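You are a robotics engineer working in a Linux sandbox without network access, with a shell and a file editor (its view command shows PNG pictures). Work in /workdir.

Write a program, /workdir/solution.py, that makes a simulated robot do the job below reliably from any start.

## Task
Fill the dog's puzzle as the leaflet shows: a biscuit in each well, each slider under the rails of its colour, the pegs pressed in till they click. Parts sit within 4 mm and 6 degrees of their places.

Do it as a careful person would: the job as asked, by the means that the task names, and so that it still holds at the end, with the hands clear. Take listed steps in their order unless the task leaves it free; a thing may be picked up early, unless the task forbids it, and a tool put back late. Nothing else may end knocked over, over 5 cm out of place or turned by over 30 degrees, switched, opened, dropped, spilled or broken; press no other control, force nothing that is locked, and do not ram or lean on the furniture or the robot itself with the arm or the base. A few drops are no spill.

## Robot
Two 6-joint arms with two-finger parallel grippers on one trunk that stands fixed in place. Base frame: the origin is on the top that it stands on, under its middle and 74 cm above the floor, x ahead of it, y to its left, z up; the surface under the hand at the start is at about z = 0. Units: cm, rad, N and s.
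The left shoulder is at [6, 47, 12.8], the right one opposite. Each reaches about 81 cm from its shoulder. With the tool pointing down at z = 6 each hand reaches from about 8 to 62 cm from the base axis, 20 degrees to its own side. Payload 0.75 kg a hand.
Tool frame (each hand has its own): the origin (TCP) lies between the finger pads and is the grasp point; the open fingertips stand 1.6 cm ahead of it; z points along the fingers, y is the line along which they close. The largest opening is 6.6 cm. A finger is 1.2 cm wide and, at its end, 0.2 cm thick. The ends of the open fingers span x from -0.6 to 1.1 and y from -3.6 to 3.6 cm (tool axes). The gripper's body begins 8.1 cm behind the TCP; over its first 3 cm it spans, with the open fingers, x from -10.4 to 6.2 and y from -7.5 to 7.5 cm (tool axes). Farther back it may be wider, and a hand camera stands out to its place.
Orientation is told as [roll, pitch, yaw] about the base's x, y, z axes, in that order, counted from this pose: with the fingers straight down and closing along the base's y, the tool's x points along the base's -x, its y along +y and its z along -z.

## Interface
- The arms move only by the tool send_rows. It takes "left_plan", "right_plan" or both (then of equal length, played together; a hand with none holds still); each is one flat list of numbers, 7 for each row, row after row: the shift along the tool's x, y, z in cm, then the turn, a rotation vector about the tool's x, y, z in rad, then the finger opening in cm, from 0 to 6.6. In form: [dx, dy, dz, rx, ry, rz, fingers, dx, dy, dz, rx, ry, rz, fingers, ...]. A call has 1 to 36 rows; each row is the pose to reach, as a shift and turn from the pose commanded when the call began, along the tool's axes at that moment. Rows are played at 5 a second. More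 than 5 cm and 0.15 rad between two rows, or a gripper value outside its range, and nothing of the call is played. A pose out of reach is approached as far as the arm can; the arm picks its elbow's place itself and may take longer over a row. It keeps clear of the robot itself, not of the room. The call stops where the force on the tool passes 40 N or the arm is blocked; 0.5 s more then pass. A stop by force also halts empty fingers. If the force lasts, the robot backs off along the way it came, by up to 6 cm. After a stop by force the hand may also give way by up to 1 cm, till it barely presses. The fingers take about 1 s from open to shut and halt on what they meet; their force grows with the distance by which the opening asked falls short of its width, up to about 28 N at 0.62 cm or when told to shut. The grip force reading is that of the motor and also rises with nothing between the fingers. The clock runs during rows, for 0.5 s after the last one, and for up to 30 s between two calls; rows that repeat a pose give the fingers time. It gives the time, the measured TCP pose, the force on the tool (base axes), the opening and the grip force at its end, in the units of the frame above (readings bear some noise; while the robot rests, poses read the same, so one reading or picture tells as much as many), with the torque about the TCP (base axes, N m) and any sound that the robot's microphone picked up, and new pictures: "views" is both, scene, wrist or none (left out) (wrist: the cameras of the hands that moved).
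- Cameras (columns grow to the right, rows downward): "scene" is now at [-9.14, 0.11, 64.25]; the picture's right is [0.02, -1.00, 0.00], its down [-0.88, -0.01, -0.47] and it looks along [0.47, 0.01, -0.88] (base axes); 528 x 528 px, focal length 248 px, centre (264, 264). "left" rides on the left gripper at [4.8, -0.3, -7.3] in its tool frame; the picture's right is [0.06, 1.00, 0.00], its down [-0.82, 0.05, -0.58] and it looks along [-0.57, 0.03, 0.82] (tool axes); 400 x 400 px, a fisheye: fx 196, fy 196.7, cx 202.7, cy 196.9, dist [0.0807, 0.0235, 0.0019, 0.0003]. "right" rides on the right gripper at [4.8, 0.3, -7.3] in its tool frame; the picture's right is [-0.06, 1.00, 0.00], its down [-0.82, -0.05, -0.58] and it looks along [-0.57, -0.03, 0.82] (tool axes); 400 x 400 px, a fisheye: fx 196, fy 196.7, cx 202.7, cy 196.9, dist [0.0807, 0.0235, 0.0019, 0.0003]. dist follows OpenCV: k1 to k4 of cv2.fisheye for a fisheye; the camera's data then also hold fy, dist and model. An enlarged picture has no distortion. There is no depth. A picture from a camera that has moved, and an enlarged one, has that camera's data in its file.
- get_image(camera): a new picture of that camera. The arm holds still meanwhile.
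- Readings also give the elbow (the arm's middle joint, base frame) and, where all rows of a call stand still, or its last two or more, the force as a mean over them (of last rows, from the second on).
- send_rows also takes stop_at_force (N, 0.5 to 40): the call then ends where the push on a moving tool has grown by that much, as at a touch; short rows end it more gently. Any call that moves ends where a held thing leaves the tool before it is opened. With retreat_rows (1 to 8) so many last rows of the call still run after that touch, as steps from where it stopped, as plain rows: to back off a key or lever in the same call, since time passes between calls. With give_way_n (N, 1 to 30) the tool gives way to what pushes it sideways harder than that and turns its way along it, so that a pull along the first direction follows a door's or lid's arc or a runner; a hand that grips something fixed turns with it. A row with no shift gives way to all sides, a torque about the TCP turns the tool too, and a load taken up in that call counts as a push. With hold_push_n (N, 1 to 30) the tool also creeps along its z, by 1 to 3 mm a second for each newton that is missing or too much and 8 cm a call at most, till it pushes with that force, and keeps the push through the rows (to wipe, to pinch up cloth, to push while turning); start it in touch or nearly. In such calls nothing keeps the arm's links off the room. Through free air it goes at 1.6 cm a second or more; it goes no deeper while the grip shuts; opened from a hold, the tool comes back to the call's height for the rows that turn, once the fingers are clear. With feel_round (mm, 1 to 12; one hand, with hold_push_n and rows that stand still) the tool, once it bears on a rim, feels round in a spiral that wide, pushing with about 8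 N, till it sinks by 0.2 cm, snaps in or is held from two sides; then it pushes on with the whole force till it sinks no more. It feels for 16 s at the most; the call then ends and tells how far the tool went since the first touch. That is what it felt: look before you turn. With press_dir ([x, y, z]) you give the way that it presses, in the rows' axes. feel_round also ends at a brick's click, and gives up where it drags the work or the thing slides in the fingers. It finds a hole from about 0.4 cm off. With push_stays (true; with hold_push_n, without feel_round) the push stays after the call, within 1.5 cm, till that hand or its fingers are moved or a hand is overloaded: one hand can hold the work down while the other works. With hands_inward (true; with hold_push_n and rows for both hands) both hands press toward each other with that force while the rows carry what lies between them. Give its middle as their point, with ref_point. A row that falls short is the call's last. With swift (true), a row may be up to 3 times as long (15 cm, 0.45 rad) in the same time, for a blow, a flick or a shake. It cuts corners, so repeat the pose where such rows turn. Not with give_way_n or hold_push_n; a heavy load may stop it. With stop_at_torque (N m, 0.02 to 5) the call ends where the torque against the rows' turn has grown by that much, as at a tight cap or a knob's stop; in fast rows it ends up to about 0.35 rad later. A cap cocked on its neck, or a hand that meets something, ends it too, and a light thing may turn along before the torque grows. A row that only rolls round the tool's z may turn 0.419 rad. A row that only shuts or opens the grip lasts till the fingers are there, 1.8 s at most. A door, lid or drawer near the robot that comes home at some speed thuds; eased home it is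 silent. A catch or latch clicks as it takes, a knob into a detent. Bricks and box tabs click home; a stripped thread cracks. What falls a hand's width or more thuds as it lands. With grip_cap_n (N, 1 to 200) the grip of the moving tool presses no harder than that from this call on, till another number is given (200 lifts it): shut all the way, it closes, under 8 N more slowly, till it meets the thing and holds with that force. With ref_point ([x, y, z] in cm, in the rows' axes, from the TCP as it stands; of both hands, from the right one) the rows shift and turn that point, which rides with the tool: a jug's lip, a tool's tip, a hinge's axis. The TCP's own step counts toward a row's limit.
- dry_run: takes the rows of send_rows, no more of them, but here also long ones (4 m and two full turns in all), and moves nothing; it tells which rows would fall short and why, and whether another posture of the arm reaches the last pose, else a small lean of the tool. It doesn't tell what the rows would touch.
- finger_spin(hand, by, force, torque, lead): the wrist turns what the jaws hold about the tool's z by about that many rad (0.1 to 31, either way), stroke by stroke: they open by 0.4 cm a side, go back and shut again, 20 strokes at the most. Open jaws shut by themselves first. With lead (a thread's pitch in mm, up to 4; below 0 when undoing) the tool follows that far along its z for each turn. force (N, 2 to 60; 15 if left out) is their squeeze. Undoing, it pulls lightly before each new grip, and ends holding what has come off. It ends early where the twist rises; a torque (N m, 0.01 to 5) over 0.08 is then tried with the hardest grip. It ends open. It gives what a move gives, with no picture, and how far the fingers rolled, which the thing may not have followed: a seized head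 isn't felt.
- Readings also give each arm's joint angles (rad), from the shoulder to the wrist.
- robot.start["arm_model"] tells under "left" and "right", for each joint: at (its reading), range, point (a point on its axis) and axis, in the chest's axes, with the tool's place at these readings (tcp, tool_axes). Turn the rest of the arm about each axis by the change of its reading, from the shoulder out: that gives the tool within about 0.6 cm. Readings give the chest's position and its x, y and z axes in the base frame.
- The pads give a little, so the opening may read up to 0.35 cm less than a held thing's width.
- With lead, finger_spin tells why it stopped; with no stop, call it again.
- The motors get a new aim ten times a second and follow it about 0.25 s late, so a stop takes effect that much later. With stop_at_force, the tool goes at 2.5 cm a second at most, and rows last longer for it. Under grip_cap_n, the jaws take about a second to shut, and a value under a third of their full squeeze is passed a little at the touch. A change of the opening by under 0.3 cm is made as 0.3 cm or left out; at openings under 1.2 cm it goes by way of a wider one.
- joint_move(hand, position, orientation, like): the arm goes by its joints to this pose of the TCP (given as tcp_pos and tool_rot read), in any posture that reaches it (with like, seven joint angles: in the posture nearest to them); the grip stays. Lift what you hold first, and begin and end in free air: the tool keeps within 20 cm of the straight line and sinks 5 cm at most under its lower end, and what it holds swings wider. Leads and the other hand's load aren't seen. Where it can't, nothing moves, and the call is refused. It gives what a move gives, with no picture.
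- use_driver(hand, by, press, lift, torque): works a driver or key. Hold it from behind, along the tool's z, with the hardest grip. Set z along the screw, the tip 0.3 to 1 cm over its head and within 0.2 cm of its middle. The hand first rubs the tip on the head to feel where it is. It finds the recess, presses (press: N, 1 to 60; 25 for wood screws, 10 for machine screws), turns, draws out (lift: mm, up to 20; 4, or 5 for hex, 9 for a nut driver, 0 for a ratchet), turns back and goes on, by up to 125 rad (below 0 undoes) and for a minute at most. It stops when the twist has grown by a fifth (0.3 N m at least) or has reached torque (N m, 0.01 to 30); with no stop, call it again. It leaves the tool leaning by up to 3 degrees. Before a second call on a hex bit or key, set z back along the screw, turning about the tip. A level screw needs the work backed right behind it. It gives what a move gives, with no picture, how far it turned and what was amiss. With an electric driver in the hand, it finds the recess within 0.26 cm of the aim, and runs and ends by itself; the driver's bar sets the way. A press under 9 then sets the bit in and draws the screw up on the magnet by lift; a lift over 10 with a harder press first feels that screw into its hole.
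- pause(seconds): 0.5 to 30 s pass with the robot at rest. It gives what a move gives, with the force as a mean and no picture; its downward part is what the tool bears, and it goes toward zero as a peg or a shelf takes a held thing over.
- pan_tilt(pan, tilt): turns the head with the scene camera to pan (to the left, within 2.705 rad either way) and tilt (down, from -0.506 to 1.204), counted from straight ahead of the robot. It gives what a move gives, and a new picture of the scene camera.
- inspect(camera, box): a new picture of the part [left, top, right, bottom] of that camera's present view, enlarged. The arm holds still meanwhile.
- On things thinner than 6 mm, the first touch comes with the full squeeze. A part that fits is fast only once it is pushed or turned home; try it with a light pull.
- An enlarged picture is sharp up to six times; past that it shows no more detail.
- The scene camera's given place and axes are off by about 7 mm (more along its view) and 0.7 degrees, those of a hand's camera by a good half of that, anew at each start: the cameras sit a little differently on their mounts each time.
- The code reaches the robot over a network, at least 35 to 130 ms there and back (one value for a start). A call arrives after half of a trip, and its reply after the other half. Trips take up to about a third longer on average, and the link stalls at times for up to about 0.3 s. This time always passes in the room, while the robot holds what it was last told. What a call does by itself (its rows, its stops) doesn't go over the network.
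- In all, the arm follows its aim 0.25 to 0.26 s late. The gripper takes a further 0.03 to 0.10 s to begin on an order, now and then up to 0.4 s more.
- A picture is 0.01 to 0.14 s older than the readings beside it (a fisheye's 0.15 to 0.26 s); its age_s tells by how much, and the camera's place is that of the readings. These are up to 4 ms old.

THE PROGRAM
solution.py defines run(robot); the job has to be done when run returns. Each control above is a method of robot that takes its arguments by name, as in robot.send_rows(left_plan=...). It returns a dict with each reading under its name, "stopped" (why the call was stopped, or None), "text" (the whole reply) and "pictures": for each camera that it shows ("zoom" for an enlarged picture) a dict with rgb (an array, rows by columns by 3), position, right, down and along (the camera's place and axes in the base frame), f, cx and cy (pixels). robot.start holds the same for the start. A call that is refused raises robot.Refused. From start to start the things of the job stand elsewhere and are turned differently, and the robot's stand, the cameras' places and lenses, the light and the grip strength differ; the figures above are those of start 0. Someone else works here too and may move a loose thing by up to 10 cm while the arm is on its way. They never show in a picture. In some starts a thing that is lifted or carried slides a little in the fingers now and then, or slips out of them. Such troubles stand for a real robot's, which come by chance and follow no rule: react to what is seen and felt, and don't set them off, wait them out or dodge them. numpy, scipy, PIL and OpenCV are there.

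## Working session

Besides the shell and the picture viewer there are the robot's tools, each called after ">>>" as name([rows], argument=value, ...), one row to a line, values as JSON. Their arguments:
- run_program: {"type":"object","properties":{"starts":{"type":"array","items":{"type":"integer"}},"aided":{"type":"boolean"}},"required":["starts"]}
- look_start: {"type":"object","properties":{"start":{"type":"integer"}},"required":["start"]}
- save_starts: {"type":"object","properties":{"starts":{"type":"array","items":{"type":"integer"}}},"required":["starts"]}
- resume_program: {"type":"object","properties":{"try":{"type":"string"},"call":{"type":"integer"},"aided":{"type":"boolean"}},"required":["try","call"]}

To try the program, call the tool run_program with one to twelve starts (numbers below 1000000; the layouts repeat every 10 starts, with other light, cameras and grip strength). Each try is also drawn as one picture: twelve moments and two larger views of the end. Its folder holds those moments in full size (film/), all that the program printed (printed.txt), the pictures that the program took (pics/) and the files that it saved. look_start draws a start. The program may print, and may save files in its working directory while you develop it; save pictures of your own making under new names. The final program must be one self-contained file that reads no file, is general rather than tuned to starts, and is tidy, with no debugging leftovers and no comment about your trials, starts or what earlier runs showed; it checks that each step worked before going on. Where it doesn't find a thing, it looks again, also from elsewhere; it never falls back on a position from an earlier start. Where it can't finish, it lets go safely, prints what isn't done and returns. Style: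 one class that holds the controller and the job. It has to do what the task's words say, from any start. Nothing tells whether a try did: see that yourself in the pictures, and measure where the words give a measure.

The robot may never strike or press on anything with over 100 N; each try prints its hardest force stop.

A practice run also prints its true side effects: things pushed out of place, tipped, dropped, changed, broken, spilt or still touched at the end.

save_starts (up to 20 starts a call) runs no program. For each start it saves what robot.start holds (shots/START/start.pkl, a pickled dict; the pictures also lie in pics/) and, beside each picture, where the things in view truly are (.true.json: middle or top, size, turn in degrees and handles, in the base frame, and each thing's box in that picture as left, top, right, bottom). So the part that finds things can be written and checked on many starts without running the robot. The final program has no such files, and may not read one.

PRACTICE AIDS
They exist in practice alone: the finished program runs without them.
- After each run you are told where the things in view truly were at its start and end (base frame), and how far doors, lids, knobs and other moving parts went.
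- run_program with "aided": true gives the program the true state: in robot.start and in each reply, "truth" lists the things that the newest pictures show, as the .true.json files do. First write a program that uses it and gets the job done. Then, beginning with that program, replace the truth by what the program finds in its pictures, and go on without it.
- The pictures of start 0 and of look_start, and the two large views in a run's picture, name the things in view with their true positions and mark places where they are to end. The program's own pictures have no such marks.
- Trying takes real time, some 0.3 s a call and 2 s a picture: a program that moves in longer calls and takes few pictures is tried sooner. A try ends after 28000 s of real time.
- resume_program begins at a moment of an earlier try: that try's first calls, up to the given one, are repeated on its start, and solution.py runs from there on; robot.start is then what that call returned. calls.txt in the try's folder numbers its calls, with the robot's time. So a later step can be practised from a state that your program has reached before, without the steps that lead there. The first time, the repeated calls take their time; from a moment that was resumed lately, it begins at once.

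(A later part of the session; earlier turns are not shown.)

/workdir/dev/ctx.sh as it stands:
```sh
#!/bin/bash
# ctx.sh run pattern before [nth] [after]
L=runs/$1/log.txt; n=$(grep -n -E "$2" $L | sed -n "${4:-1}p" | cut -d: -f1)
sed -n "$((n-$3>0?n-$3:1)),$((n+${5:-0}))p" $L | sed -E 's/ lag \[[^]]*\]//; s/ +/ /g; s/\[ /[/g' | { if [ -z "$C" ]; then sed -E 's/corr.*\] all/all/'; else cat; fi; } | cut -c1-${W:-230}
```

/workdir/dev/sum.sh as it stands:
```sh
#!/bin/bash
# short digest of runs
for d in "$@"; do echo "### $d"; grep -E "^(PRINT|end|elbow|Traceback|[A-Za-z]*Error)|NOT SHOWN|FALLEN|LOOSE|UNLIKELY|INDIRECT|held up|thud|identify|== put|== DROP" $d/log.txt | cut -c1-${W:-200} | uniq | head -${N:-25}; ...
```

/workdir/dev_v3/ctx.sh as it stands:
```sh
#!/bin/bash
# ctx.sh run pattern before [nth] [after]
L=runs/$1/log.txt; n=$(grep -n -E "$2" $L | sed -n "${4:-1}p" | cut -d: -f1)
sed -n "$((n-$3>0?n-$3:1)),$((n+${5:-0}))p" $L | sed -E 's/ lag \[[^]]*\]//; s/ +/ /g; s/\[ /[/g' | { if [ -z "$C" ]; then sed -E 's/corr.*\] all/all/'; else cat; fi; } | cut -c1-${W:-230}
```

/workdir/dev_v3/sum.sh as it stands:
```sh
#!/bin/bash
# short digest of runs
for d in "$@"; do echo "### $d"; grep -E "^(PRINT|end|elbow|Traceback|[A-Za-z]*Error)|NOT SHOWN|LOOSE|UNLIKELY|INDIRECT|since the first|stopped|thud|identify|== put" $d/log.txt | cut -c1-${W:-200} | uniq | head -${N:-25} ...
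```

>>> run_program(starts=[30,31,32,33,34,35,36,37,38,39,43,47], aided=true)

```text
start 30: the program ran to its end; ended at 493 s after 327 calls; force stops 0; side effects: none; picture: runs/021_start30/film.png
truly, at the start (base frame, cm): dog puzzle board middle [20.5, -0.9, 1.7], turned -84.0 degrees; bone biscuit middle [19.9, -19.9, 1.6], turned 1.0 degrees; red slider middle [20.0, 21.9, 2.4], turned -90.0 degrees; bone biscuit middle [19.6, -24.8, 1.6], turned -9.0 degrees; yellow slider middle [20.0, 31.5, 2.4], turned -90.0 degrees; bone biscuit middle [19.2, -29.7, 1.6], turned 1.0 degrees; blue slider middle [29.0, 21.9, 2.4], turned -90.0 degrees; bone biscuit middle [18.9, -34.6, 1.6], turned -9.0 degrees; green slider middle [29.0, 31.5, 2.4], turned -90.0 degrees; locking peg middle [27.4, -23.7, 3.5], turned -94.0 degrees; locking peg middle [26.9, -31.7, 3.5], turned -94.0 degrees; locking peg middle [33.9, -24.2, 3.5], turned -94.0 degrees; locking peg middle [33.4, -32.2, 3.5], turned -94.0 degrees; leaflet middle [49.4, -38.9, 13.3], turned -89.0 degrees; biscuit board middle [26.2, -27.7, 1.1], turned -94.0 degrees; slider board middle [24.5, 26.7, 0.5], turned -90.0 degrees
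truly, at the end (base frame, cm): dog puzzle board middle [20.5, -0.5, 1.7], turned -84.0 degrees; red slider middle [24.0, 3.5, 3.9], turned -84.0 degrees; yellow slider middle [24.9, -3.6, 3.9], turned -84.0 degrees; blue slider middle [16.1, 2.6, 3.9], turned -84.0 degrees; green slider middle [16.9, -4.5, 3.9], turned -84.0 degrees; locking peg middle [23.6, 7.6, 3.3], turned -44.0 degrees; locking peg middle [25.3, -7.7, 3.3], turned -33.0 degrees; locking peg middle [15.7, 6.7, 3.3], turned -85.0 degrees; locking peg middle [17.3, -8.6, 3.3], turned -26.0 degrees; leaflet middle [49.4, -38.9, 13.3], turned -89.0 degrees; biscuit board middle [26.1, -27.7, 1.1], turned -94.0 degrees; slider board middle [24.5, 26.7, 0.5], turned -90.0 degrees
The puzzle is filled.

start 31: the program ran to its end; ended at 496 s after 340 calls; force stops 0; side effects: none; picture: runs/021_start31/film.png
truly, at the start (base frame, cm): dog puzzle board middle [20.7, 0.8, 1.7], turned -85.0 degrees; bone biscuit middle [19.1, -19.6, 1.6], turned 5.0 degrees; red slider middle [20.0, 21.9, 2.4], turned -90.0 degrees; bone biscuit middle [19.1, -24.5, 1.6], turned -5.0 degrees; yellow slider middle [20.0, 31.5, 2.4], turned -90.0 degrees; bone biscuit middle [19.1, -29.4, 1.6], turned 5.0 degrees; blue slider middle [29.0, 21.9, 2.4], turned -90.0 degrees; bone biscuit middle [19.2, -34.3, 1.6], turned -5.0 degrees; green slider middle [29.0, 31.5, 2.4], turned -90.0 degrees; locking peg middle [26.9, -22.9, 3.5], turned -90.0 degrees; locking peg middle [27.0, -30.9, 3.5], turned -90.0 degrees; locking peg middle [33.4, -22.8, 3.5], turned -90.0 degrees; locking peg middle [33.5, -30.8, 3.5], turned -90.0 degrees; biscuit board middle [25.9, -26.9, 1.1], turned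 -90.0 degrees; leaflet middle [51.1, -39.6, 13.3], turned -93.0 degrees; slider board middle [24.5, 26.7, 0.5], turned -90.0 degrees
truly, at the end (base frame, cm): dog puzzle board middle [20.6, 1.1, 1.7], turned -85.0 degrees; red slider middle [24.2, 5.1, 3.9], turned -85.0 degrees; yellow slider middle [24.9, -2.1, 3.9], turned -85.0 degrees; blue slider middle [16.3, 4.4, 3.9], turned -85.0 degrees; green slider middle [17.0, -2.8, 3.9], turned -85.0 degrees; locking peg middle [23.8, 9.2, 3.3], turned -43.0 degrees; locking peg middle [25.3, -6.2, 3.3], turned -32.0 degrees; locking peg middle [15.9, 8.5, 3.3], turned -36.0 degrees; locking peg middle [17.3, -6.9, 3.3], turned -25.0 degrees; leaflet middle [51.1, -39.6, 13.3], turned -93.0 degrees; biscuit board middle [25.9, -26.9, 1.1], turned -90.0 degrees; slider board middle [24.5, 26.7, 0.5], turned -90.0 degrees
The puzzle is filled.

start 32: the program ran to its end; ended at 641 s after 449 calls; force stops 1, the hardest at 42 N; side effects: none; picture: runs/021_start32/film.png
truly, at the start (base frame, cm): dog puzzle board middle [25.5, 0.5, 1.7], turned -96.0 degrees; bone biscuit middle [20.1, -19.9, 1.6], turned -2.0 degrees; red slider middle [20.0, 21.9, 2.4], turned -90.0 degrees; bone biscuit middle [19.5, -24.7, 1.6], turned -12.0 degrees; yellow slider middle [20.0, 31.5, 2.4], turned -90.0 degrees; bone biscuit middle [19.0, -29.6, 1.6], turned -2.0 degrees; blue slider middle [29.0, 21.9, 2.4], turned -90.0 degrees; bone biscuit middle [18.4, -34.5, 1.6], turned -12.0 degrees; green slider middle [29.0, 31.5, 2.4], turned -90.0 degrees; locking peg middle [27.5, -24.0, 3.5], turned -97.0 degrees; locking peg middle [26.5, -32.0, 3.5], turned -97.0 degrees; locking peg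 middle [33.9, -24.8, 3.5], turned -97.0 degrees; locking peg middle [33.0, -32.7, 3.5], turned -97.0 degrees; leaflet middle [52.8, -39.2, 13.3], turned -88.0 degrees; biscuit board middle [26.0, -27.9, 1.1], turned -97.0 degrees; slider board middle [24.5, 26.7, 0.5], turned -90.0 degrees
truly, at the end (base frame, cm): dog puzzle board middle [25.4, 1.3, 1.7], turned -97.0 degrees; red slider middle [29.7, 4.4, 3.9], turned -97.0 degrees; yellow slider middle [29.0, -2.8, 3.9], turned -97.0 degrees; blue slider middle [21.8, 5.3, 3.9], turned -97.0 degrees; green slider middle [20.9, -1.9, 3.9], turned -97.0 degrees; locking peg middle [30.2, 8.4, 3.3], turned -60.0 degrees; locking peg middle [28.4, -6.9, 3.3], turned -44.0 degrees; locking peg middle [22.3, 9.3, 3.3], turned -50.0 degrees; locking peg middle [20.5, -6.0, 3.3], turned -41.0 degrees; biscuit board middle [25.9, -28.0, 1.1], turned -97.0 degrees; leaflet middle [52.8, -39.2, 13.3], turned -88.0 degrees; slider board middle [24.5, 26.7, 0.5], turned -90.0 degrees
The puzzle is filled.

start 33: the program ran to its end; ended at 571 s after 507 calls; force stops 0; side effects: none; picture: runs/021_start33/film.png
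truly, at the start (base frame, cm): dog puzzle board middle [15.8, -1.0, 1.7], turned -88.0 degrees; bone biscuit middle [15.6, -20.2, 1.6], turned 5.0 degrees; red slider middle [15.0, 21.9, 2.4], turned -90.0 degrees; bone biscuit middle [15.6, -25.1, 1.6], turned -5.0 degrees; yellow slider middle [15.0, 31.5, 2.4], turned -90.0 degrees; bone biscuit middle [15.6, -30.0, 1.6], turned 5.0 degrees; blue slider middle [24.0, 21.9, 2.4], turned -90.0 degrees; bone biscuit middle [15.7, -34.9, 1.6], turned -5.0 degrees; green slider middle [24.0, 31.5, 2.4], turned -90.0 degrees; locking peg middle [23.4, -23.4, 3.5], turned -90.0 degrees; locking peg middle [23.4, -31.4, 3.5], turned -90.0 degrees; locking peg middle [29.9, -23.4, 3.5], turned -90.0 degrees; locking peg middle [29.9, -31.4, 3.5], turned -90.0 degrees; leaflet middle [45.2, -37.5, 13.3], turned -90.0 degrees; biscuit board middle [22.4, -27.4, 1.1], turned -90.0 degrees; slider board middle [19.5, 26.7, 0.5], turned -90.0 degrees
truly, at the end (base frame, cm): dog puzzle board middle [15.8, -0.6, 1.7], turned -88.0 degrees; red slider middle [19.7, 3.2, 3.9], turned -88.0 degrees; yellow slider middle [19.9, -4.1, 3.9], turned 92.0 degrees; blue slider middle [11.8, 2.9, 3.9], turned -88.0 degrees; green slider middle [11.9, -4.3, 3.9], turned -88.0 degrees; locking peg middle [19.6, 7.3, 3.3], turned -52.0 degrees; locking peg middle [20.0, -8.1, 3.3], turned -40.0 degrees; locking peg middle [11.6, 7.1, 3.3], turned -88.0 degrees; locking peg middle [12.0, -8.3, 3.3], turned -77.0 degrees; leaflet middle [45.2, -37.5, 13.3], turned -90.0 degrees; biscuit board middle [22.4, -27.5, 1.1], turned -90.0 degrees; slider board middle [19.5, 26.7, 0.5], turned -90.0 degrees
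The puzzle is filled.

start 34: the program ran to its end; ended at 508 s after 347 calls; force stops 0; side effects: none; picture: runs/021_start34/film.png
truly, at the start (base frame, cm): dog puzzle board middle [25.3, -0.1, 1.7], turned -95.0 degrees; bone biscuit middle [21.3, -20.1, 1.6], turned -1.0 degrees; red slider middle [20.0, 21.9, 2.4], turned -90.0 degrees; bone biscuit middle [20.7, -25.0, 1.6], turned -11.0 degrees; yellow slider middle [20.0, 31.5, 2.4], turned -90.0 degrees; bone biscuit middle [20.2, -29.9, 1.6], turned -1.0 degrees; blue slider middle [29.0, 21.9, 2.4], turned -90.0 degrees; bone biscuit middle [19.7, -34.7, 1.6], turned -11.0 degrees; green slider middle [29.0, 31.5, 2.4], turned -90.0 degrees; locking peg middle [28.7, -24.2, 3.5], turned -96.0 degrees; locking peg middle [27.8, -32.2, 3.5], turned -96.0 degrees; locking peg middle [35.1, -24.9, 3.5], turned -96.0 degrees; locking peg middle [34.3, -32.9, 3.5], turned -96.0 degrees; slider board middle [24.5, 26.7, 0.5], turned -90.0 degrees; biscuit board middle [27.2, -28.1, 1.1], turned -96.0 degrees; leaflet middle [52.9, -39.1, 13.3], turned -97.0 degrees
truly, at the end (base frame, cm): dog puzzle board middle [25.1, 0.4, 1.7], turned -95.0 degrees; red slider middle [29.4, 3.7, 3.9], turned -95.0 degrees; yellow slider middle [28.7, -3.5, 3.9], turned -95.0 degrees; blue slider middle [21.5, 4.4, 3.9], turned -95.0 degrees; green slider middle [20.8, -2.8, 3.9], turned -95.0 degrees; locking peg middle [29.8, 7.8, 3.4], turned -56.0 degrees; locking peg middle [28.4, -7.6, 3.3], turned -45.0 degrees; locking peg middle [21.9, 8.5, 3.3], turned -48.0 degrees; locking peg middle [20.4, -6.9, 3.3], turned -37.0 degrees; biscuit board middle [27.1, -28.1, 1.1], turned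 -96.0 degrees; leaflet middle [52.9, -39.1, 13.3], turned -97.0 degrees; slider board middle [24.5, 26.7, 0.5], turned -90.0 degrees
The puzzle is filled.

start 35: the program ran to its end; ended at 511 s after 341 calls; force stops 0; side effects: none; picture: runs/021_start35/film.png
truly, at the start (base frame, cm): dog puzzle board middle [20.0, 0.3, 1.7], turned -88.0 degrees; bone biscuit middle [21.0, -20.2, 1.6], turned 0.0 degrees; red slider middle [18.4, 23.1, 2.4], turned -97.0 degrees; bone biscuit middle [20.6, -25.1, 1.6], turned -10.0 degrees; yellow slider middle [19.6, 32.6, 2.4], turned -97.0 degrees; bone biscuit middle [20.2, -30.0, 1.6], turned 0.0 degrees; blue slider middle [27.3, 22.0, 2.4], turned -97.0 degrees; bone biscuit middle [19.8, -34.9, 1.6], turned -10.0 degrees; green slider middle [28.5, 31.5, 2.4], turned -97.0 degrees; locking peg middle [28.5, -24.2, 3.5], turned -95.0 degrees; locking peg middle [27.9, -32.1, 3.5], turned -95.0 degrees; locking peg middle [35.0, -24.7, 3.5], turned -95.0 degrees; locking peg middle [34.3, -32.7, 3.5], turned -95.0 degrees; leaflet middle [55.4, -39.1, 13.3], turned -87.0 degrees; biscuit board middle [27.2, -28.1, 1.1], turned -95.0 degrees; slider board middle [23.5, 27.3, 0.5], turned -97.0 degrees
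truly, at the end (base frame, cm): dog puzzle board middle [19.9, 0.7, 1.7], turned -88.0 degrees; red slider middle [23.8, 4.4, 3.9], turned -88.0 degrees; yellow slider middle [23.9, -2.8, 3.9], turned -88.0 degrees; blue slider middle [15.8, 4.2, 3.9], turned -88.0 degrees; green slider middle [16.0, -3.0, 3.9], turned -88.0 degrees; locking peg middle [23.7, 8.5, 3.3], turned -55.0 degrees; locking peg middle [24.1, -7.0, 3.3], turned -35.0 degrees; locking peg middle [15.7, 8.2, 3.3], turned -33.0 degrees; locking peg middle [16.1, -7.2, 3.3], turned -29.0 degrees; biscuit board middle [27.1, -28.1, 1.1], turned -95.0 degrees; slider board middle [23.5, 27.3, 0.5], turned -97.0 degrees; leaflet middle [55.4, -39.1, 13.3], turned -87.0 degrees
The puzzle is filled.

start 36: the program ran to its end; ended at 505 s after 340 calls; force stops 0; side effects: none; picture: runs/021_start36/film.png
truly, at the start (base frame, cm): dog puzzle board middle [20.2, -0.2, 1.7], turned -81.0 degrees; bone biscuit middle [20.9, -20.0, 1.6], turned -3.0 degrees; red slider middle [20.0, 21.9, 2.4], turned -90.0 degrees; bone biscuit middle [20.3, -24.9, 1.6], turned -13.0 degrees; yellow slider middle [20.0, 31.5, 2.4], turned -90.0 degrees; bone biscuit middle [19.6, -29.7, 1.6], turned -3.0 degrees; blue slider middle [29.0, 21.9, 2.4], turned -90.0 degrees; bone biscuit middle [18.9, -34.6, 1.6], turned -13.0 degrees; green slider middle [29.0, 31.5, 2.4], turned -90.0 degrees; locking peg middle [28.2, -24.4, 3.5], turned -98.0 degrees; locking peg middle [27.1, -32.3, 3.5], turned -98.0 degrees; locking peg middle [34.7, -25.2, 3.5], turned -98.0 degrees; locking peg middle [33.6, -33.2, 3.5], turned -98.0 degrees; biscuit board middle [26.7, -28.2, 1.1], turned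 -98.0 degrees; leaflet middle [55.8, -39.5, 13.3], turned -88.0 degrees; slider board middle [24.5, 26.7, 0.5], turned -90.0 degrees
truly, at the end (base frame, cm): dog puzzle board middle [20.0, 0.7, 1.7], turned -81.0 degrees; red slider middle [23.4, 4.9, 3.9], turned -81.0 degrees; yellow slider middle [24.5, -2.3, 3.9], turned -81.0 degrees; blue slider middle [15.6, 3.6, 3.9], turned -81.0 degrees; green slider middle [16.7, -3.5, 3.9], turned -81.0 degrees; locking peg middle [22.7, 8.9, 3.3], turned -46.0 degrees; locking peg middle [25.2, -6.3, 3.3], turned -34.0 degrees; locking peg middle [14.8, 7.6, 3.3], turned -36.0 degrees; locking peg middle [17.3, -7.6, 3.3], turned -26.0 degrees; biscuit board middle [26.7, -28.1, 1.1], turned -98.0 degrees; slider board middle [24.5, 26.7, 0.5], turned -90.0 degrees; leaflet middle [55.8, -39.5, 13.3], turned -88.0 degrees
The puzzle is filled.

start 37: the program ran to its end; ended at 517 s after 335 calls; force stops 0; side effects: none; picture: runs/021_start37/film.png
truly, at the start (base frame, cm): dog puzzle board middle [25.2, 1.7, 1.7], turned -90.0 degrees; bone biscuit middle [20.7, -18.9, 1.6], turned 0.0 degrees; red slider middle [20.0, 21.9, 2.4], turned -90.0 degrees; bone biscuit middle [20.3, -23.7, 1.6], turned -10.0 degrees; yellow slider middle [20.0, 31.5, 2.4], turned -90.0 degrees; bone biscuit middle [19.8, -28.6, 1.6], turned 0.0 degrees; blue slider middle [29.0, 21.9, 2.4], turned -90.0 degrees; bone biscuit middle [19.4, -33.5, 1.6], turned -10.0 degrees; green slider middle [29.0, 31.5, 2.4], turned -90.0 degrees; locking peg middle [28.2, -22.8, 3.5], turned -95.0 degrees; locking peg middle [27.4, -30.8, 3.5], turned -95.0 degrees; locking peg middle [34.6, -23.4, 3.5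], turned -95.0 degrees; locking peg middle [33.9, -31.4, 3.5], turned -95.0 degrees; leaflet middle [51.4, -39.6, 13.3], turned -93.0 degrees; biscuit board middle [26.8, -26.7, 1.1], turned -95.0 degrees; slider board middle [24.5, 26.7, 0.5], turned -90.0 degrees
truly, at the end (base frame, cm): dog puzzle board middle [25.0, 2.2, 1.7], turned -90.0 degrees; red slider middle [29.0, 5.8, 3.9], turned -90.0 degrees; yellow slider middle [29.1, -1.4, 3.9], turned -90.0 degrees; blue slider middle [21.1, 5.8, 3.9], turned -90.0 degrees; green slider middle [21.0, -1.4, 3.9], turned -90.0 degrees; locking peg middle [29.0, 9.9, 3.3], turned -55.0 degrees; locking peg middle [29.0, -5.6, 3.3], turned -41.0 degrees; locking peg middle [21.0, 9.9, 3.3], turned -43.0 degrees; locking peg middle [21.1, -5.6, 3.3], turned -35.0 degrees; leaflet middle [51.4, -39.6, 13.3], turned -93.0 degrees; biscuit board middle [26.8, -26.7, 1.1], turned -95.0 degrees; slider board middle [24.5, 26.7, 0.5], turned -90.0 degrees
The puzzle is filled.

start 38: the program ran to its end; ended at 769 s after 398 calls; force stops 0; side effects: none; picture: runs/021_start38/film.png
truly, at the start (base frame, cm): dog puzzle board middle [21.5, 0.3, 1.7], turned -96.0 degrees; bone biscuit middle [18.5, -20.5, 1.6], turned 8.0 degrees; red slider middle [19.1, 22.9, 2.4], turned -94.0 degrees; bone biscuit middle [18.7, -25.4, 1.6], turned -2.0 degrees; yellow slider middle [19.8, 32.4, 2.4], turned -94.0 degrees; bone biscuit middle [18.9, -30.3, 1.6], turned 8.0 degrees; blue slider middle [28.1, 22.2, 2.4], turned -94.0 degrees; bone biscuit middle [19.1, -35.2, 1.6], turned -2.0 degrees; green slider middle [28.8, 31.8, 2.4], turned -94.0 degrees; locking peg middle [26.4,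 -23.4, 3.5], turned -87.0 degrees; locking peg middle [26.8, -31.4, 3.5], turned -87.0 degrees; locking peg middle [32.9, -23.2, 3.5], turned -87.0 degrees; locking peg middle [33.3, -31.1, 3.5], turned -87.0 degrees; biscuit board middle [25.6, -27.5, 1.1], turned -87.0 degrees; leaflet middle [51.8, -37.9, 13.3], turned -84.0 degrees; slider board middle [23.9, 27.3, 0.5], turned -94.0 degrees
truly, at the end (base frame, cm): dog puzzle board middle [21.5, 0.3, 1.7], turned -96.0 degrees; bone biscuit middle [25.9, 3.4, 1.4], turned 85.0 degrees; red slider middle [19.1, 22.9, 2.4], turned -94.0 degrees; bone biscuit middle [17.8, 4.2, 1.4], turned 85.0 degrees; yellow slider middle [19.8, 32.4, 2.4], turned -94.0 degrees; bone biscuit middle [18.9, -30.3, 1.6], turned 8.0 degrees; blue slider middle [28.1, 22.2, 2.4], turned -94.0 degrees; bone biscuit middle [19.1, -35.2, 1.6], turned -2.0 degrees; green slider middle [28.8, 31.8, 2.4], turned -94.0 degrees; locking peg middle [26.4, -23.4, 3.5], turned -87.0 degrees; locking peg middle [26.8, -31.4, 3.5], turned -87.0 degrees; locking peg middle [32.9, -23.2, 3.5], turned -87.0 degrees; locking peg middle [33.3, -31.1, 3.5], turned -87.0 degrees; leaflet middle [51.8, -37.9, 13.3], turned -84.0 degrees; biscuit board middle [25.6, -27.5, 1.1], turned -87.0 degrees; slider board middle [23.9, 27.3, 0.5], turned -94.0 degrees
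Not done: 2 of the biscuits.
Not done: 4 of the sliders.
Not done: 4 of the pegs.

start 39: the program ran to its end; ended at 510 s after 339 calls; force stops 0; side effects: none; picture: runs/021_start39/film.png
truly, at the start (base frame, cm): dog puzzle board middle [22.7, -5.4, 1.7], turned -94.0 degrees; bone biscuit middle [19.9, -24.9, 1.6], turned 5.0 degrees; red slider middle [20.0, 16.9, 2.4], turned -90.0 degrees; bone biscuit middle [19.9, -29.8, 1.6], turned -5.0 degrees; yellow slider middle [20.0, 26.5, 2.4], turned -90.0 degrees; bone biscuit middle [19.9, -34.7, 1.6], turned 5.0 degrees; blue slider middle [29.0, 16.9, 2.4], turned -90.0 degrees; bone biscuit middle [19.9, -39.6, 1.6], turned -5.0 degrees; green slider middle [29.0, 26.5, 2.4], turned -90.0 degrees; locking peg middle [27.7, -28.2, 3.5], turned -90.0 degrees; locking peg middle [27.7, -36.2, 3.5], turned -90.0 degrees; locking peg middle [34.2, -28.2, 3.5], turned -90.0 degrees; locking peg middle [34.2, -36.2, 3.5], turned -90.0 degrees; leaflet middle [53.4, -42.6, 13.3], turned -93.0 degrees; biscuit board middle [26.7, -32.2, 1.1], turned -90.0 degrees; slider board middle [24.5, 21.7, 0.5], turned -90.0 degrees
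truly, at the end (base frame, cm): dog puzzle board middle [22.5, -4.5, 1.7], turned -95.0 degrees; red slider middle [26.9, -1.3, 3.9], turned -95.0 degrees; yellow slider middle [26.1, -8.5, 3.9], turned 85.0 degrees; blue slider middle [18.9, -0.6, 3.9], turned -95.0 degrees; green slider middle [18.2, -7.8, 3.9], turned -95.0 degrees; locking peg middle [27.2, 2.8, 3.3], turned -45.0 degrees; locking peg middle [25.8, -12.6, 3.3], turned -31.0 degrees; locking peg middle [19.2, 3.5, 3.3], turned -38.0 degrees; locking peg middle [17.9, -11.9, 3.4], turned -24.0 degrees; biscuit board middle [26.7, -32.2, 1.1], turned -90.0 degrees; leaflet middle [53.4, -42.6, 13.3], turned -93.0 degrees; slider board middle [24.5, 21.7, 0.5], turned -90.0 degrees
The puzzle is filled.

start 43: the program ran to its end; ended at 751 s after 543 calls; force stops 4, the hardest at 51 N; side effects: none; picture: runs/021_start43/film.png
truly, at the start (base frame, cm): dog puzzle board middle [15.8, -1.0, 1.7], turned -88.0 degrees; bone biscuit middle [15.6, -20.2, 1.6], turned 5.0 degrees; red slider middle [15.0, 21.9, 2.4], turned -90.0 degrees; bone biscuit middle [15.6, -25.1, 1.6], turned -5.0 degrees; yellow slider middle [15.0, 31.5, 2.4], turned -90.0 degrees; bone biscuit middle [15.6, -30.0, 1.6], turned 5.0 degrees; blue slider middle [24.0, 21.9, 2.4], turned -90.0 degrees; bone biscuit middle [15.7, -34.9, 1.6], turned -5.0 degrees; green slider middle [24.0, 31.5, 2.4], turned -90.0 degrees; locking peg middle [23.4, -23.4, 3.5], turned -90.0 degrees; locking peg middle [23.4, -31.4, 3.5], turned -90.0 degrees; locking peg middle [29.9, -23.4, 3.5], turned -90.0 degrees; locking peg middle [29.9, -31.4, 3.5], turned -90.0 degrees; leaflet middle [45.2, -37.5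, 13.3], turned -90.0 degrees; biscuit board middle [22.4, -27.4, 1.1], turned -90.0 degrees; slider board middle [19.5, 26.7, 0.5], turned -90.0 degrees
truly, at the end (base frame, cm): dog puzzle board middle [15.4, -1.1, 1.7], turned -89.0 degrees; bone biscuit middle [19.3, 2.6, 1.4], turned 91.0 degrees; red slider middle [15.0, 21.9, 2.4], turned -90.0 degrees; bone biscuit middle [11.5, 2.4, 1.4], turned 91.0 degrees; yellow slider middle [15.0, 31.5, 2.4], turned -90.0 degrees; bone biscuit middle [19.6, -4.5, 1.3], turned 91.0 degrees; blue slider middle [24.0, 21.9, 2.4], turned -90.0 degrees; bone biscuit middle [-0.6, -22.5, 0.7], turned 17.0 degrees; green slider middle [24.0, 31.5, 2.4], turned -90.0 degrees; locking peg middle [23.4, -23.4, 3.5], turned -90.0 degrees; locking peg middle [23.4, -31.4, 3.5], turned -90.0 degrees; locking peg middle [29.9, -23.4, 3.5], turned -90.0 degrees; locking peg middle [29.9, -31.4, 3.5], turned -90.0 degrees; leaflet middle [45.2, -37.5, 13.3], turned -90.0 degrees; biscuit board middle [22.4, -27.4, 1.1], turned -90.0 degrees; slider board middle [19.5, 26.7, 0.5], turned -90.0 degrees
Not done: 1 of the biscuits.
Not done: 4 of the sliders.
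Not done: 4 of the pegs.

start 47: the program ran to its end; ended at 519 s after 344 calls; force stops 0; side effects: none; picture: runs/021_start47/film.png
truly, at the start (base frame, cm): dog puzzle board middle [25.2, 1.7, 1.7], turned -90.0 degrees; bone biscuit middle [20.7, -18.9, 1.6], turned 0.0 degrees; red slider middle [20.0, 21.9, 2.4], turned -90.0 degrees; bone biscuit middle [20.3, -23.7, 1.6], turned -10.0 degrees; yellow slider middle [20.0, 31.5, 2.4], turned -90.0 degrees; bone biscuit middle [19.8, -28.6, 1.6], turned 0.0 degrees; blue slider middle [29.0, 21.9, 2.4], turned -90.0 degrees; bone biscuit middle [19.4, -33.5, 1.6], turned -10.0 degrees; green slider middle [29.0, 31.5, 2.4], turned -90.0 degrees; locking peg middle [28.2, -22.8, 3.5], turned -95.0 degrees; locking peg middle [27.4, -30.8, 3.5], turned -95.0 degrees; locking peg middle [34.6, -23.4, 3.5], turned -95.0 degrees; locking peg middle [33.9, -31.4, 3.5], turned -95.0 degrees; leaflet middle [51.4, -39.6, 13.3], turned -93.0 degrees; biscuit board middle [26.8, -26.7, 1.1], turned -95.0 degrees; slider board middle [24.5, 26.7, 0.5], turned -90.0 degrees
truly, at the end (base frame, cm): dog puzzle board middle [25.1, 1.9, 1.7], turned -90.0 degrees; red slider middle [29.1, 5.6, 3.9], turned -90.0 degrees; yellow slider middle [29.1, -1.6, 3.9], turned -90.0 degrees; blue slider middle [21.1, 5.5, 3.9], turned -90.0 degrees; green slider middle [21.1, -1.7, 3.9], turned -90.0 degrees; locking peg middle [29.0, 9.7, 3.3], turned -53.0 degrees; locking peg middle [29.1, -5.7, 3.3], turned -42.0 degrees; locking peg middle [21.0, 9.6, 3.3], turned -42.0 degrees; locking peg middle [21.1, -5.8, 3.3], turned -33.0 degrees; leaflet middle [51.4, -39.6, 13.3], turned -93.0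 degrees; biscuit board middle [26.8, -26.8, 1.1], turned -95.0 degrees; slider board middle [24.5, 26.7, 0.5], turned -90.0 degrees
The puzzle is filled.
```

```bash
cd /workdir; W=190 N=14 dev/sum.sh runs/021_start*
```

```text
### runs/021_start30
PRINT The puzzle is filled.
elbow max y 51.59
end 327 calls 90 pictures 492.2 s; real 510 cpu 30
snaps 4 wall 61.25
### runs/021_start31
  UNLIKELY slider
PRINT The puzzle is filled.
elbow max y 51.71
end 340 calls 90 pictures 496.1 s; real 513 cpu 30
snaps 4 wall 61.75
### runs/021_start32
PRINT Trouble: the biscuit doesn't sit right
  FALLEN in well [-4.   3.6  0.7] yaw 0.0 lean [0. 0.]
PRINT Trouble: the biscuit doesn't sit right
  FALLEN in well [-4.  -3.6  0.7] yaw 0.0 lean [0. 0.]
PRINT Trouble: the fingers didn't get the biscuit
  FALLEN in well [-4.  -3.6  0.7] yaw 0.0 lean [0. 0.]
PRINT Trouble: the right arm was held up: stopped in row 2 (right hand): the force on the tool passed its limit at 42 N (the readings are from after the stop); the commanded pose is now the 
  FALLEN in well [-4.  -3.6  0.7] yaw 0.0 lean [0. 0.]
  LOOSE FIT [-0.58 -0.    0.02] [  0.2 -14.6   0.5]
  LOOSE FIT [-0.09 -0.01 -0.41] [  0.9 -11.6  -0. ]
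  UNLIKELY biscuit
  UNLIKELY slider
PRINT The puzzle is filled.
elbow max y 51.5
snaps 4 wall 61.0
### runs/021_start33
PRINT Trouble: the biscuit isn't where it was
== pick biscuit t=129.4 #219 INDIRECT z-axis [-0.34 -0.07 -0.94] y-axis [-0.21  0.98  0.  ] open 3.06 room 0.64
== put down
  identify biscuit 0.70 at [-13.31 -25.94  -0.34] yaw -74.6 lean [-0.8  0.4] | est-true [-0.01  0.02 -0.4 ] z [0.0, 1.3] tyaw -74 tilt 0
  UNLIKELY slider
PRINT The puzzle is filled.
elbow max y 55.09
end 507 calls 99 pictures 570.7 s; real 597 cpu 36
snaps 4 wall 61.25
### runs/021_start34
  UNLIKELY slider
PRINT The puzzle is filled.
elbow max y 52.0
end 347 calls 92 pictures 507.9 s; real 529 cpu 28
snaps 4 wall 60.25
### runs/021_start35
PRINT The puzzle is filled.
elbow max y 53.21
end 341 calls 92 pictures 510.9 s; real 549 cpu 30
snaps 4 wall 59.75
### runs/021_start36
  UNLIKELY slider
PRINT The puzzle is filled.
elbow max y 51.69
end 340 calls 90 pictures 504.1 s; real 520 cpu 29
snaps 4 wall 61.5
### runs/021_start37
PRINT The puzzle is filled.
elbow max y 51.71
end 335 calls 90 pictures 516.4 s; real 561 cpu 30
snaps 4 wall 62.0
### runs/021_start38
  identify biscuit 0.00 at [ 1.41 -2.88  2.4 ] yaw -6.8 lean [0. 0.] | est-true [-2.65 -6.42  1.64] z [0.7, 2.0] tyaw 1 tilt 0
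PRINT Trouble: the biscuit isn't where it was seen
  identify biscuit 0.00 at [ 1.41 -3.19  2.4 ] yaw 4.3 lean [0. 0.] | est-true [-2.64 -6.74  1.64] z [0.7, 2.0] tyaw 1 tilt 0
PRINT Trouble: the biscuit isn't where it was seen
  identify biscuit 0.00 at [ 1.38 -3.06  2.4 ] yaw -5.0 lean [0. 0.] | est-true [-2.67 -6.6   1.64] z [0.7, 2.0] tyaw 1 tilt 0
PRINT Trouble: the biscuit isn't where it was seen
  identify biscuit 0.00 at [ 1.42 -3.2   2.4 ] yaw 1.6 lean [0. 0.] | est-true [-2.63 -6.74  1.64] z [0.7, 2.0] tyaw 1 tilt 0
PRINT Trouble: the biscuit isn't where it was seen
  identify biscuit 0.00 at [ 1.41 -2.98  2.4 ] yaw -5.7 lean [0. 0.] | est-true [-2.64 -6.52  1.64] z [0.7, 2.0] tyaw 1 tilt 0
PRINT Trouble: the biscuit isn't where it was seen
  identify biscuit 0.00 at [ 1.37 -3.21  2.4 ] yaw -5.9 lean [0. 0.] | est-true [-2.68 -6.75  1.64] z [0.7, 2.0] tyaw 1 tilt 0
PRINT Trouble: the biscuit isn't where it was seen
  identify biscuit 0.00 at [ 1.41 -2.81  2.4 ] yaw -5.6 lean [0. 0.] | est-true [-2.64 -6.35  1.64] z [0.7, 2.0] tyaw 1 tilt 0
PRINT Trouble: the biscuit isn't where it was seen
snaps 0 wall 61.0
### runs/021_start39
  UNLIKELY slider
PRINT The puzzle is filled.
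elbow max y 48.5
end 339 calls 90 pictures 509.7 s; real 519 cpu 29
snaps 4 wall 56.25
### runs/021_start43
== pick biscuit t=114.7 #214 INDIRECT z-axis [-0.33 -0.07 -0.94] y-axis [-0.22  0.98 -0.  ] open 3.06 room 0.67
== put down
  identify biscuit 0.47 at [-17.07 -20.99  -0.37] yaw -75.0 lean [-1.4  0.3] | est-true [ 0.06 -0.07 -0.43] z [0.0, 1.3] tyaw -75 tilt 0
PRINT Trouble: the biscuit isn't where it was seen
  identify biscuit 0.54 at [ 2.28 -2.42  2.13] yaw 69.2 lean [ 0.  -1.1] | est-true [-1.7   1.11  1.37] z [0.7, 2.0] tyaw 0 tilt 0
PRINT Trouble: the biscuit isn't where it was
  identify biscuit 0.77 at [ 2.94 -2.61  0.59] yaw -50.2 lean [-0.9  1.1] | est-true [-1.05  0.94 -0.17] z [0.7, 2.0] tyaw 0 tilt 0
PRINT Trouble: the right arm was held up: stopped in row 4 (right hand): the force on the tool passed its limit at 49 N (the readings are from after the stop); the commanded pose is now the 
  identify biscuit 0.83 at [ 2.91 -1.61  0.43] yaw 63.8 lean [-0.1 -0.4] | est-true [-1.07  1.92 -0.33] z [0.7, 2.0] tyaw 0 tilt 0
PRINT Trouble: the right arm was held up: stopped in row 4 (right hand): the force on the tool passed its limit at 51 N (the readings are from after the stop); the commanded pose is now the 
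  identify biscuit 0.58 at [ 2.31 -2.21  1.97] yaw 64.8 lean [-0.1 -1. ] | est-true [-1.67  1.32  1.21] z [0.7, 2.0] tyaw 0 tilt 0
PRINT Trouble: the biscuit isn't where it was
  identify biscuit 0.77 at [ 2.94 -2.61  0.6 ] yaw -50.2 lean [-0.8  0.8] | est-true [-1.05  0.94 -0.16] z [0.7, 2.0] tyaw 0 tilt 0
PRINT Trouble: the fingers didn't get the biscuit
snaps 0 wall 61.5
### runs/021_start47
PRINT The puzzle is filled.
elbow max y 51.71
end 344 calls 90 pictures 518.4 s; real 520 cpu 28
snaps 4 wall 60.75
```

```bash
cd /workdir; grep -E "^survey" runs/021_start38/log.txt | cut -c1-170 | head -8; dev/ctx.sh 021_start38 "identify" 8 1 3; ls runs/021_start38 | grep -E "view" | head -5
```

```text
survey 1 #7 board [21.63  0.23] -5.2 wall 61.0 seated 0 b [ -0.9 -20.9   0.9] | b [ -0.2 -25.8   0.9] | s0 [-4.6 22.2  0.9] | s1 [-4.8 31.7  0.9] | s2 [ 4.4 22.4  0.9] | 
survey 21 #78 board [21.63  0.23] -5.2 wall 61.0 seated 2 s0 [-4.6 22.2  0.9] | s1 [-4.8 31.8  0.9] | s2 [ 4.4 22.4  0.9] | s3 [ 4.2 32.   0.9] | p [  7.2 -23.1   0.9] | 
survey 27 #95 board [21.63  0.23] -5.2 wall 61.0 seated 2 s0 [-4.6 22.2  0.9] | s1 [-4.8 31.8  0.9] | s2 [ 4.4 22.4  0.9] | s3 [ 4.2 32.   0.9] | p [  7.2 -23.1   0.9] | 
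survey 33 #112 board [21.63  0.23] -5.2 wall 61.0 seated 2 s0 [-4.6 22.2  0.9] | s1 [-4.8 31.8  0.9] | s2 [ 4.4 22.4  0.9] | s3 [ 4.2 32.   0.9] | p [  7.2 -23.1   0.9] |
survey 39 #129 board [21.63  0.23] -5.2 wall 61.0 seated 2 s0 [-4.6 22.2  0.9] | s1 [-4.9 31.8  0.9] | s2 [ 4.4 22.4  0.9] | s3 [ 4.2 32.   0.9] | p [  7.2 -23.1   0.9] |
survey 45 #146 board [21.63  0.23] -5.2 wall 61.0 seated 2 s0 [-4.6 22.2  0.9] | s1 [-4.8 31.8  0.9] | s2 [ 4.4 22.4  0.9] | s3 [ 4.2 32.   0.9] | p [  7.2 -23.1   0.9] |
survey 51 #163 board [21.63  0.23] -5.2 wall 61.0 seated 2 s0 [-4.6 22.2  0.9] | s1 [-4.8 31.8  0.9] | s2 [ 4.4 22.4  0.9] | s3 [ 4.2 32.   0.9] | p [  7.2 -23.1   0.9] |
survey 57 #180 board [21.63  0.23] -5.2 wall 61.0 seated 2 s0 [-4.6 22.2  0.9] | s1 [-4.8 31.8  0.9] | s2 [ 4.4 22.4  0.9] | s3 [ 4.2 32.   0.9] | p [  7.2 -23.1   0.9] |
 move #66 l to [7.47 32.58 17. ] off [0.05 0.1 -0.01] [-0.1 -0.1 -0.1] F [-3. 3. -1.]
look 18 #67 left all 0.85/63 brd 0.48
 move #68 l to [11.6 8.86 17. ] off [0.03 0. -0.3 ] [0. -0. 0.1] F [-4. 5. -2.]
look 19 #69 left all 0.66/303 brd 0.66
 move #70 l to [4.54 40.09 24.09] off [-0.01 0.03 -0.16] [0.1 0.3 0.1] F [4. -2. 2.]
 command #71 moved [-0.02 0.01 -0.01] in 0.8s F [-0. -0. 0.]
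 move #72 r to [1.4 -2.88 10. ] off [-0.05 -0. 0.08] [-0.3 -0. 0.3] F [-2. -5. -0.]
look 20 #73 right all 0.70/541 brd 0.70 | biscuit 0.14 at [1.41 -2.88 2.4 ] yaw -6.8 lean [0. 0.] | est-true [-2.65 -6.42 1.64] z [0.7, 2.0] tyaw 1 tilt 0
 identify biscuit 0.00 at [1.41 -2.88 2.4 ] yaw -6.8 lean [0. 0.] | est-true [-2.65 -6.42 1.64] z [0.7, 2.0] tyaw 1 tilt 0
PRINT Trouble: the biscuit isn't where it was seen
 move #74 r to [12.14 -39.04 24.04] off [0.1 -0.15 0.15] [0.3 -0.3 -0.2] F [4. 1. 2.]
 command #75 moved [-0.09 0.1 -0.06] in 0.8s F [0. 0. 3.]
view001.jpg
view001.pkl
view021.jpg
view021.pkl
view027.jpg
```

```bash
cd /workdir; dev/ctx.sh 021_start32 "doesn't sit right" 12 1 1; echo; dev/ctx.sh 021_start32 "doesn't sit right" 10 2 34
```

```text
 settle 1 left [0.02 0.09 0.02] [-0.2 0.4 -0.4]
 grip [0. 6.] -> 1.1 10.7
 move #41 r T to [-3.06 -25.82 4.6 ] off [-0.03 0.05 0.08] [0.2 -0.1 0. ] F [0. -0. -3.] load [-3.35 -25.72 2.56] w 1.1
 move #42 r to [-4. 3.86 9.33] off [0.03 -0.04 -0.47] [-0.2 0.1 -0.1] F [-2. -6. -2.] load [-3.97 3.55 6.73] w 1.1
look 11 #43 right all 0.81/468 brd 0.81 | load 0.77 w=1.1 hand [0.25 -0. 2.13] -0.6 at [-4.01 3.54 6.78] yaw 0.1 lean [-0.2 -0.4] | est-true [-0.02 0.04 -0.08] z [6.9, 8.2] tyaw 0 tilt 0
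 move #44 r to [-4. 3.87 5.92] off [-0.09 -0.08 -0.21] [-0.3 0. 0.4] F [1. 1. 2.] load [-4.08 3.5 3.59] w 1.1
 settle 4 left [0.02 0.04 0.14] [0.6 -0.3 -0.2]
look 12 #49 right all 0.76/461 brd 0.76 | load 0.96 w=1.1 hand [0.24 -0. 2.12] -1.0 at [-3.95 3.56 3.62] yaw 0.1 lean [0.5 0.3] | est-true [0.05 -0.04 -0.14] z [3.7, 5.1] tyaw 0 tilt 1
 move #50 r to [-4. 3.88 3.36] off [-0.13 -0.25 -0.05] [-0.2 0.3 0.2] F [-0. 2. 2.] load [-4.11 3.33 1.2 ] w 1.1
 grip [1.61] -> 1.6 0.0
 move #52 r to [-4.03 3.65 7.67] off [-0.21 -0.18 -0.31] [-0.4 -0.1 -0.2] F [1. -1. -4.]
look 13 #53 right all 0.85/499 brd 0.85 | biscuit 0.84 at [-4.14 3.27 0.7 ] yaw 0.7 lean [0. 0.] | est-true [0.03 -0.01 -0.06] z [0.7, 2.0] tyaw 0 tilt 0
PRINT Trouble: the biscuit doesn't sit right
 move #54 r to [8.92 -40.3 23.97] off [-0.08 -0.24 -0.05] [-0.2 0.1 -0.2] F [3. 0. 2.]

 move #114 r to [-4. -2.83 9.2 ] off [-0.07 0.03 -0.83] [-0.6 0.2 0.1] F [-2. -7. -2.] load [-4.07 -3.6 6.38] w 1.16
look 25 #115 right all 0.83/329 brd 0.83 | load 0.90 w=1.16 hand [-0.29 0. 1.96] -20.7 at [-4.13 -3.25 6.43] yaw 0.2 lean [-0. 0.3] | est-true [-0.05 -0. -0.03] z [6.4, 7.8] tyaw 0 tilt 1
 move #116 r to [-4. -3.18 5.74] off [-0.15 0.04 -0.32] [-0.2 -0.3 0.1] F [2. 2. 2.] load [-4.14 -3.58 3.48] w 1.16
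 settle 4 left [0.03 0.06 0.18] [0.3 0. 0.3]
look 26 #121 right all 0.83/327 brd 0.83 | load 0.90 w=1.16 hand [-0.3 -0. 1.97] -20.7 at [-4. -3.7 3.59] yaw -0.6 lean [0. 0.4] | est-true [-0.06 -0.06 -0.07] z [3.6, 5.0] tyaw 0 tilt 1
 settle 2 left [-0.01 -0.03 -0.03] [0.3 0. -0.1]
 move #124 r to [-4. -3.18 3.2 ] off [0.19 0.14 0.59] [0.1 -0.2 -0.2] F [-1. -1. 14.] load [-3.82 -3.43 1.84] w 1.18
 grip [1.61] -> 1.55 0.0
 move #126 r to [-3.96 -1.39 7.7 ] off [0.17 -0.26 -0.38] [-0.5 0.2 -0. ] F [-4. -9. -2.]
look 27 #127 right all 0.81/399 brd 0.81 | biscuit 0.87 at [-3.88 -3.15 0.7 ] yaw -0.1 lean [0. 0.] | est-true [0.02 -0.03 -0.86] z [0.7, 3.7] tyaw 1 tilt 25
PRINT Trouble: the biscuit doesn't sit right
 move #128 r to [8.94 -40.23 23.95] off [0.12 0.05 -0.06] [0.3 -0.7 -0.1] F [4. 2. 2.]
 command #129 moved [-0.15 -0.06 -0.09] in 0.8s F [-1. -1. 0.]
 FALLEN in well [-4. -3.6 0.7] yaw 0.0 lean [0. 0.]
survey 28 #132 board [25.68 0.34] -5.7 wall 61.0 seated 3 b [-4. -3.6 0.7] | s0 [-7.6 20.7 0.9] | s1 [-8.6 30.2 0.9] | s2 [1.4 21.6 0.9] | s3 [0.3 31.2 0.9] | p [4.5 -24.2 0.9] | p [4.4 -32.2 0.9] | p [11. -24.3 0.9] | p [10.9 -32
 move #133 r to [-4. -3.6 10. ] off [-0.03 0.28 -0.14] [0.5 -0. 0.1] F [-2. -6. -1.]
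look 29 #134 right all 0.83/564 brd 0.83 | biscuit 0.67 at [-3.81 -3.23 0.7 ] yaw -0.9 lean [0. 0.] | est-true [0.08 -0.11 -0.86] z [0.7, 3.7] tyaw 1 tilt 25
== pick biscuit t=193.6 #136 direct z-axis [0. 0. -1.] y-axis [-0.99 0.11 0. ] open 1.61 room -0.16
 move #137 r to [-3.81 -2.91 5.15] off [0.05 -0.13 -0.11] [-0.3 0.1 -0.1] F [0. 1. 2.]
look 30 #138 right all 0.81/352 brd 0.81 | biscuit 0.79 at [-3.86 -3.18 0.7 ] yaw -0.2 lean [0. 0.] | est-true [0.03 -0.05 -0.86] z [0.7, 3.7] tyaw 1 tilt 25
 settle 1 left [0.12 0.11 0.2 ] [-0.2 -0.2 -0. ]
 move #140 r to [-3.86 -2.86 3.15] off [-0.04 -0.04 0.83] [0.1 -0.1 0.2] F [-2. -5. 14.]
 settle 6 left [-0.11 -0.19 -0.73] [-0.9 0.2 0.1]
 grip [0. 6.] -> 1.48 6.0
PRINT Trouble: the fingers didn't get the biscuit
 grip [1.98] -> 2.06 2.9
 move #149 r to [8.92 -40.23 23.97] off [-0.32 0.08 -0.02] [-0.1 0.3 -0.6] F [4. 1. 2.]
 command #150 moved [0.05 -0.07 -0.05] in 0.8s F [-1. -0. 0.]
 FALLEN in well [-4. -3.6 0.7] yaw 0.0 lean [0. 0.]
survey 31 #153 board [25.75 0.49] -5.8 wall 61.0 seated 3 b [-4. -3.6 0.7] | s0 [-7.7 20.5 0.9] | s1 [-8.7 30. 0.9] | s2 [1.3 21.5 0.9] | s3 [0.2 31. 0.9] | p [4.5 -24.3 0.9] | p [4.4 -32.3 0.9] | p [11. -24.4 0.9] | p [10.9 -32.4
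 move #154 r to [-4. -3.6 12. ] off [0.14 0.42 -1.26] [-0.1 -0.1 -0. ] F [-2. -6. -0.]
look 32 #155 right all 0.88/487 brd 0.88 | biscuit 0.76 at [-3.88 -3.08 0.7 ] yaw 2.6 lean [0. 0.] | est-true [-0.07 -0.06 -0.86] z [0.7, 3.7] tyaw 2 tilt 26
== pick biscuit t=229.5 #159 direct z-axis [-0.01 -0.17 -0.98] y-axis [-1. 0.06 0. ] open 1.61 room -0.11
 move #160 r to [-3.9 -2.54 5.07] off [0.04 -0.02 -0.49] [0. 0.1 -0.1] F [0. 1. 2.]
look 33 #161 right all 0.81/381 brd 0.81 | biscuit 0.90 at [-3.82 -2.99 0.7 ] yaw 1.4 lean [0. 0.] | est-true [-0.02 0.02 -0.86] z [0.7, 3.7] tyaw 2 tilt 26
 move #162 r to [-3.84 -2.45 3.07] off [0.04 -0.03 1.03] [0.2 -0. 0.5] F [-1. -9. 23.]
 #164 t=241.2 send_rows {'stopped': 'stopped in row 2 (right hand): the force on the tool passed its limit at 42 N (the readings are from after the stop); the commanded pose is now the measured one', 'stops so far': '1, the hardes
 #165 t=242.0 joint_move {'stops so far': '1, the hardest at 42 N'}
 command #165 moved [-0.01 -0.01 -0.01] in 0.8s F [-2. -9. 7.]
PRINT Trouble: the right arm was held up: stopped in row 2 (right hand): the force on the tool passed its limit at 42 N (the readings are from after the stop); the commanded pose is now the measured one
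 #166 t=246.8 send_rows {'stops so far': '1, the hardest at 42 N'}
 move #166 r to [8.91 -40.38 23.98] off [-0.07 -0.13 -0.06] [-0. 0.3 -0.8] F [3. 1. 2.]
 #167 t=247.6 joint_move {'stops so far': '1, the hardest at 42 N'}
 command #167 moved [-0.05 0.02 -0.03] in 0.8s F [-3. -1. -1.]
 FALLEN in well [-4. -3.6 0.7] yaw 0.0 lean [0. 0.]
```

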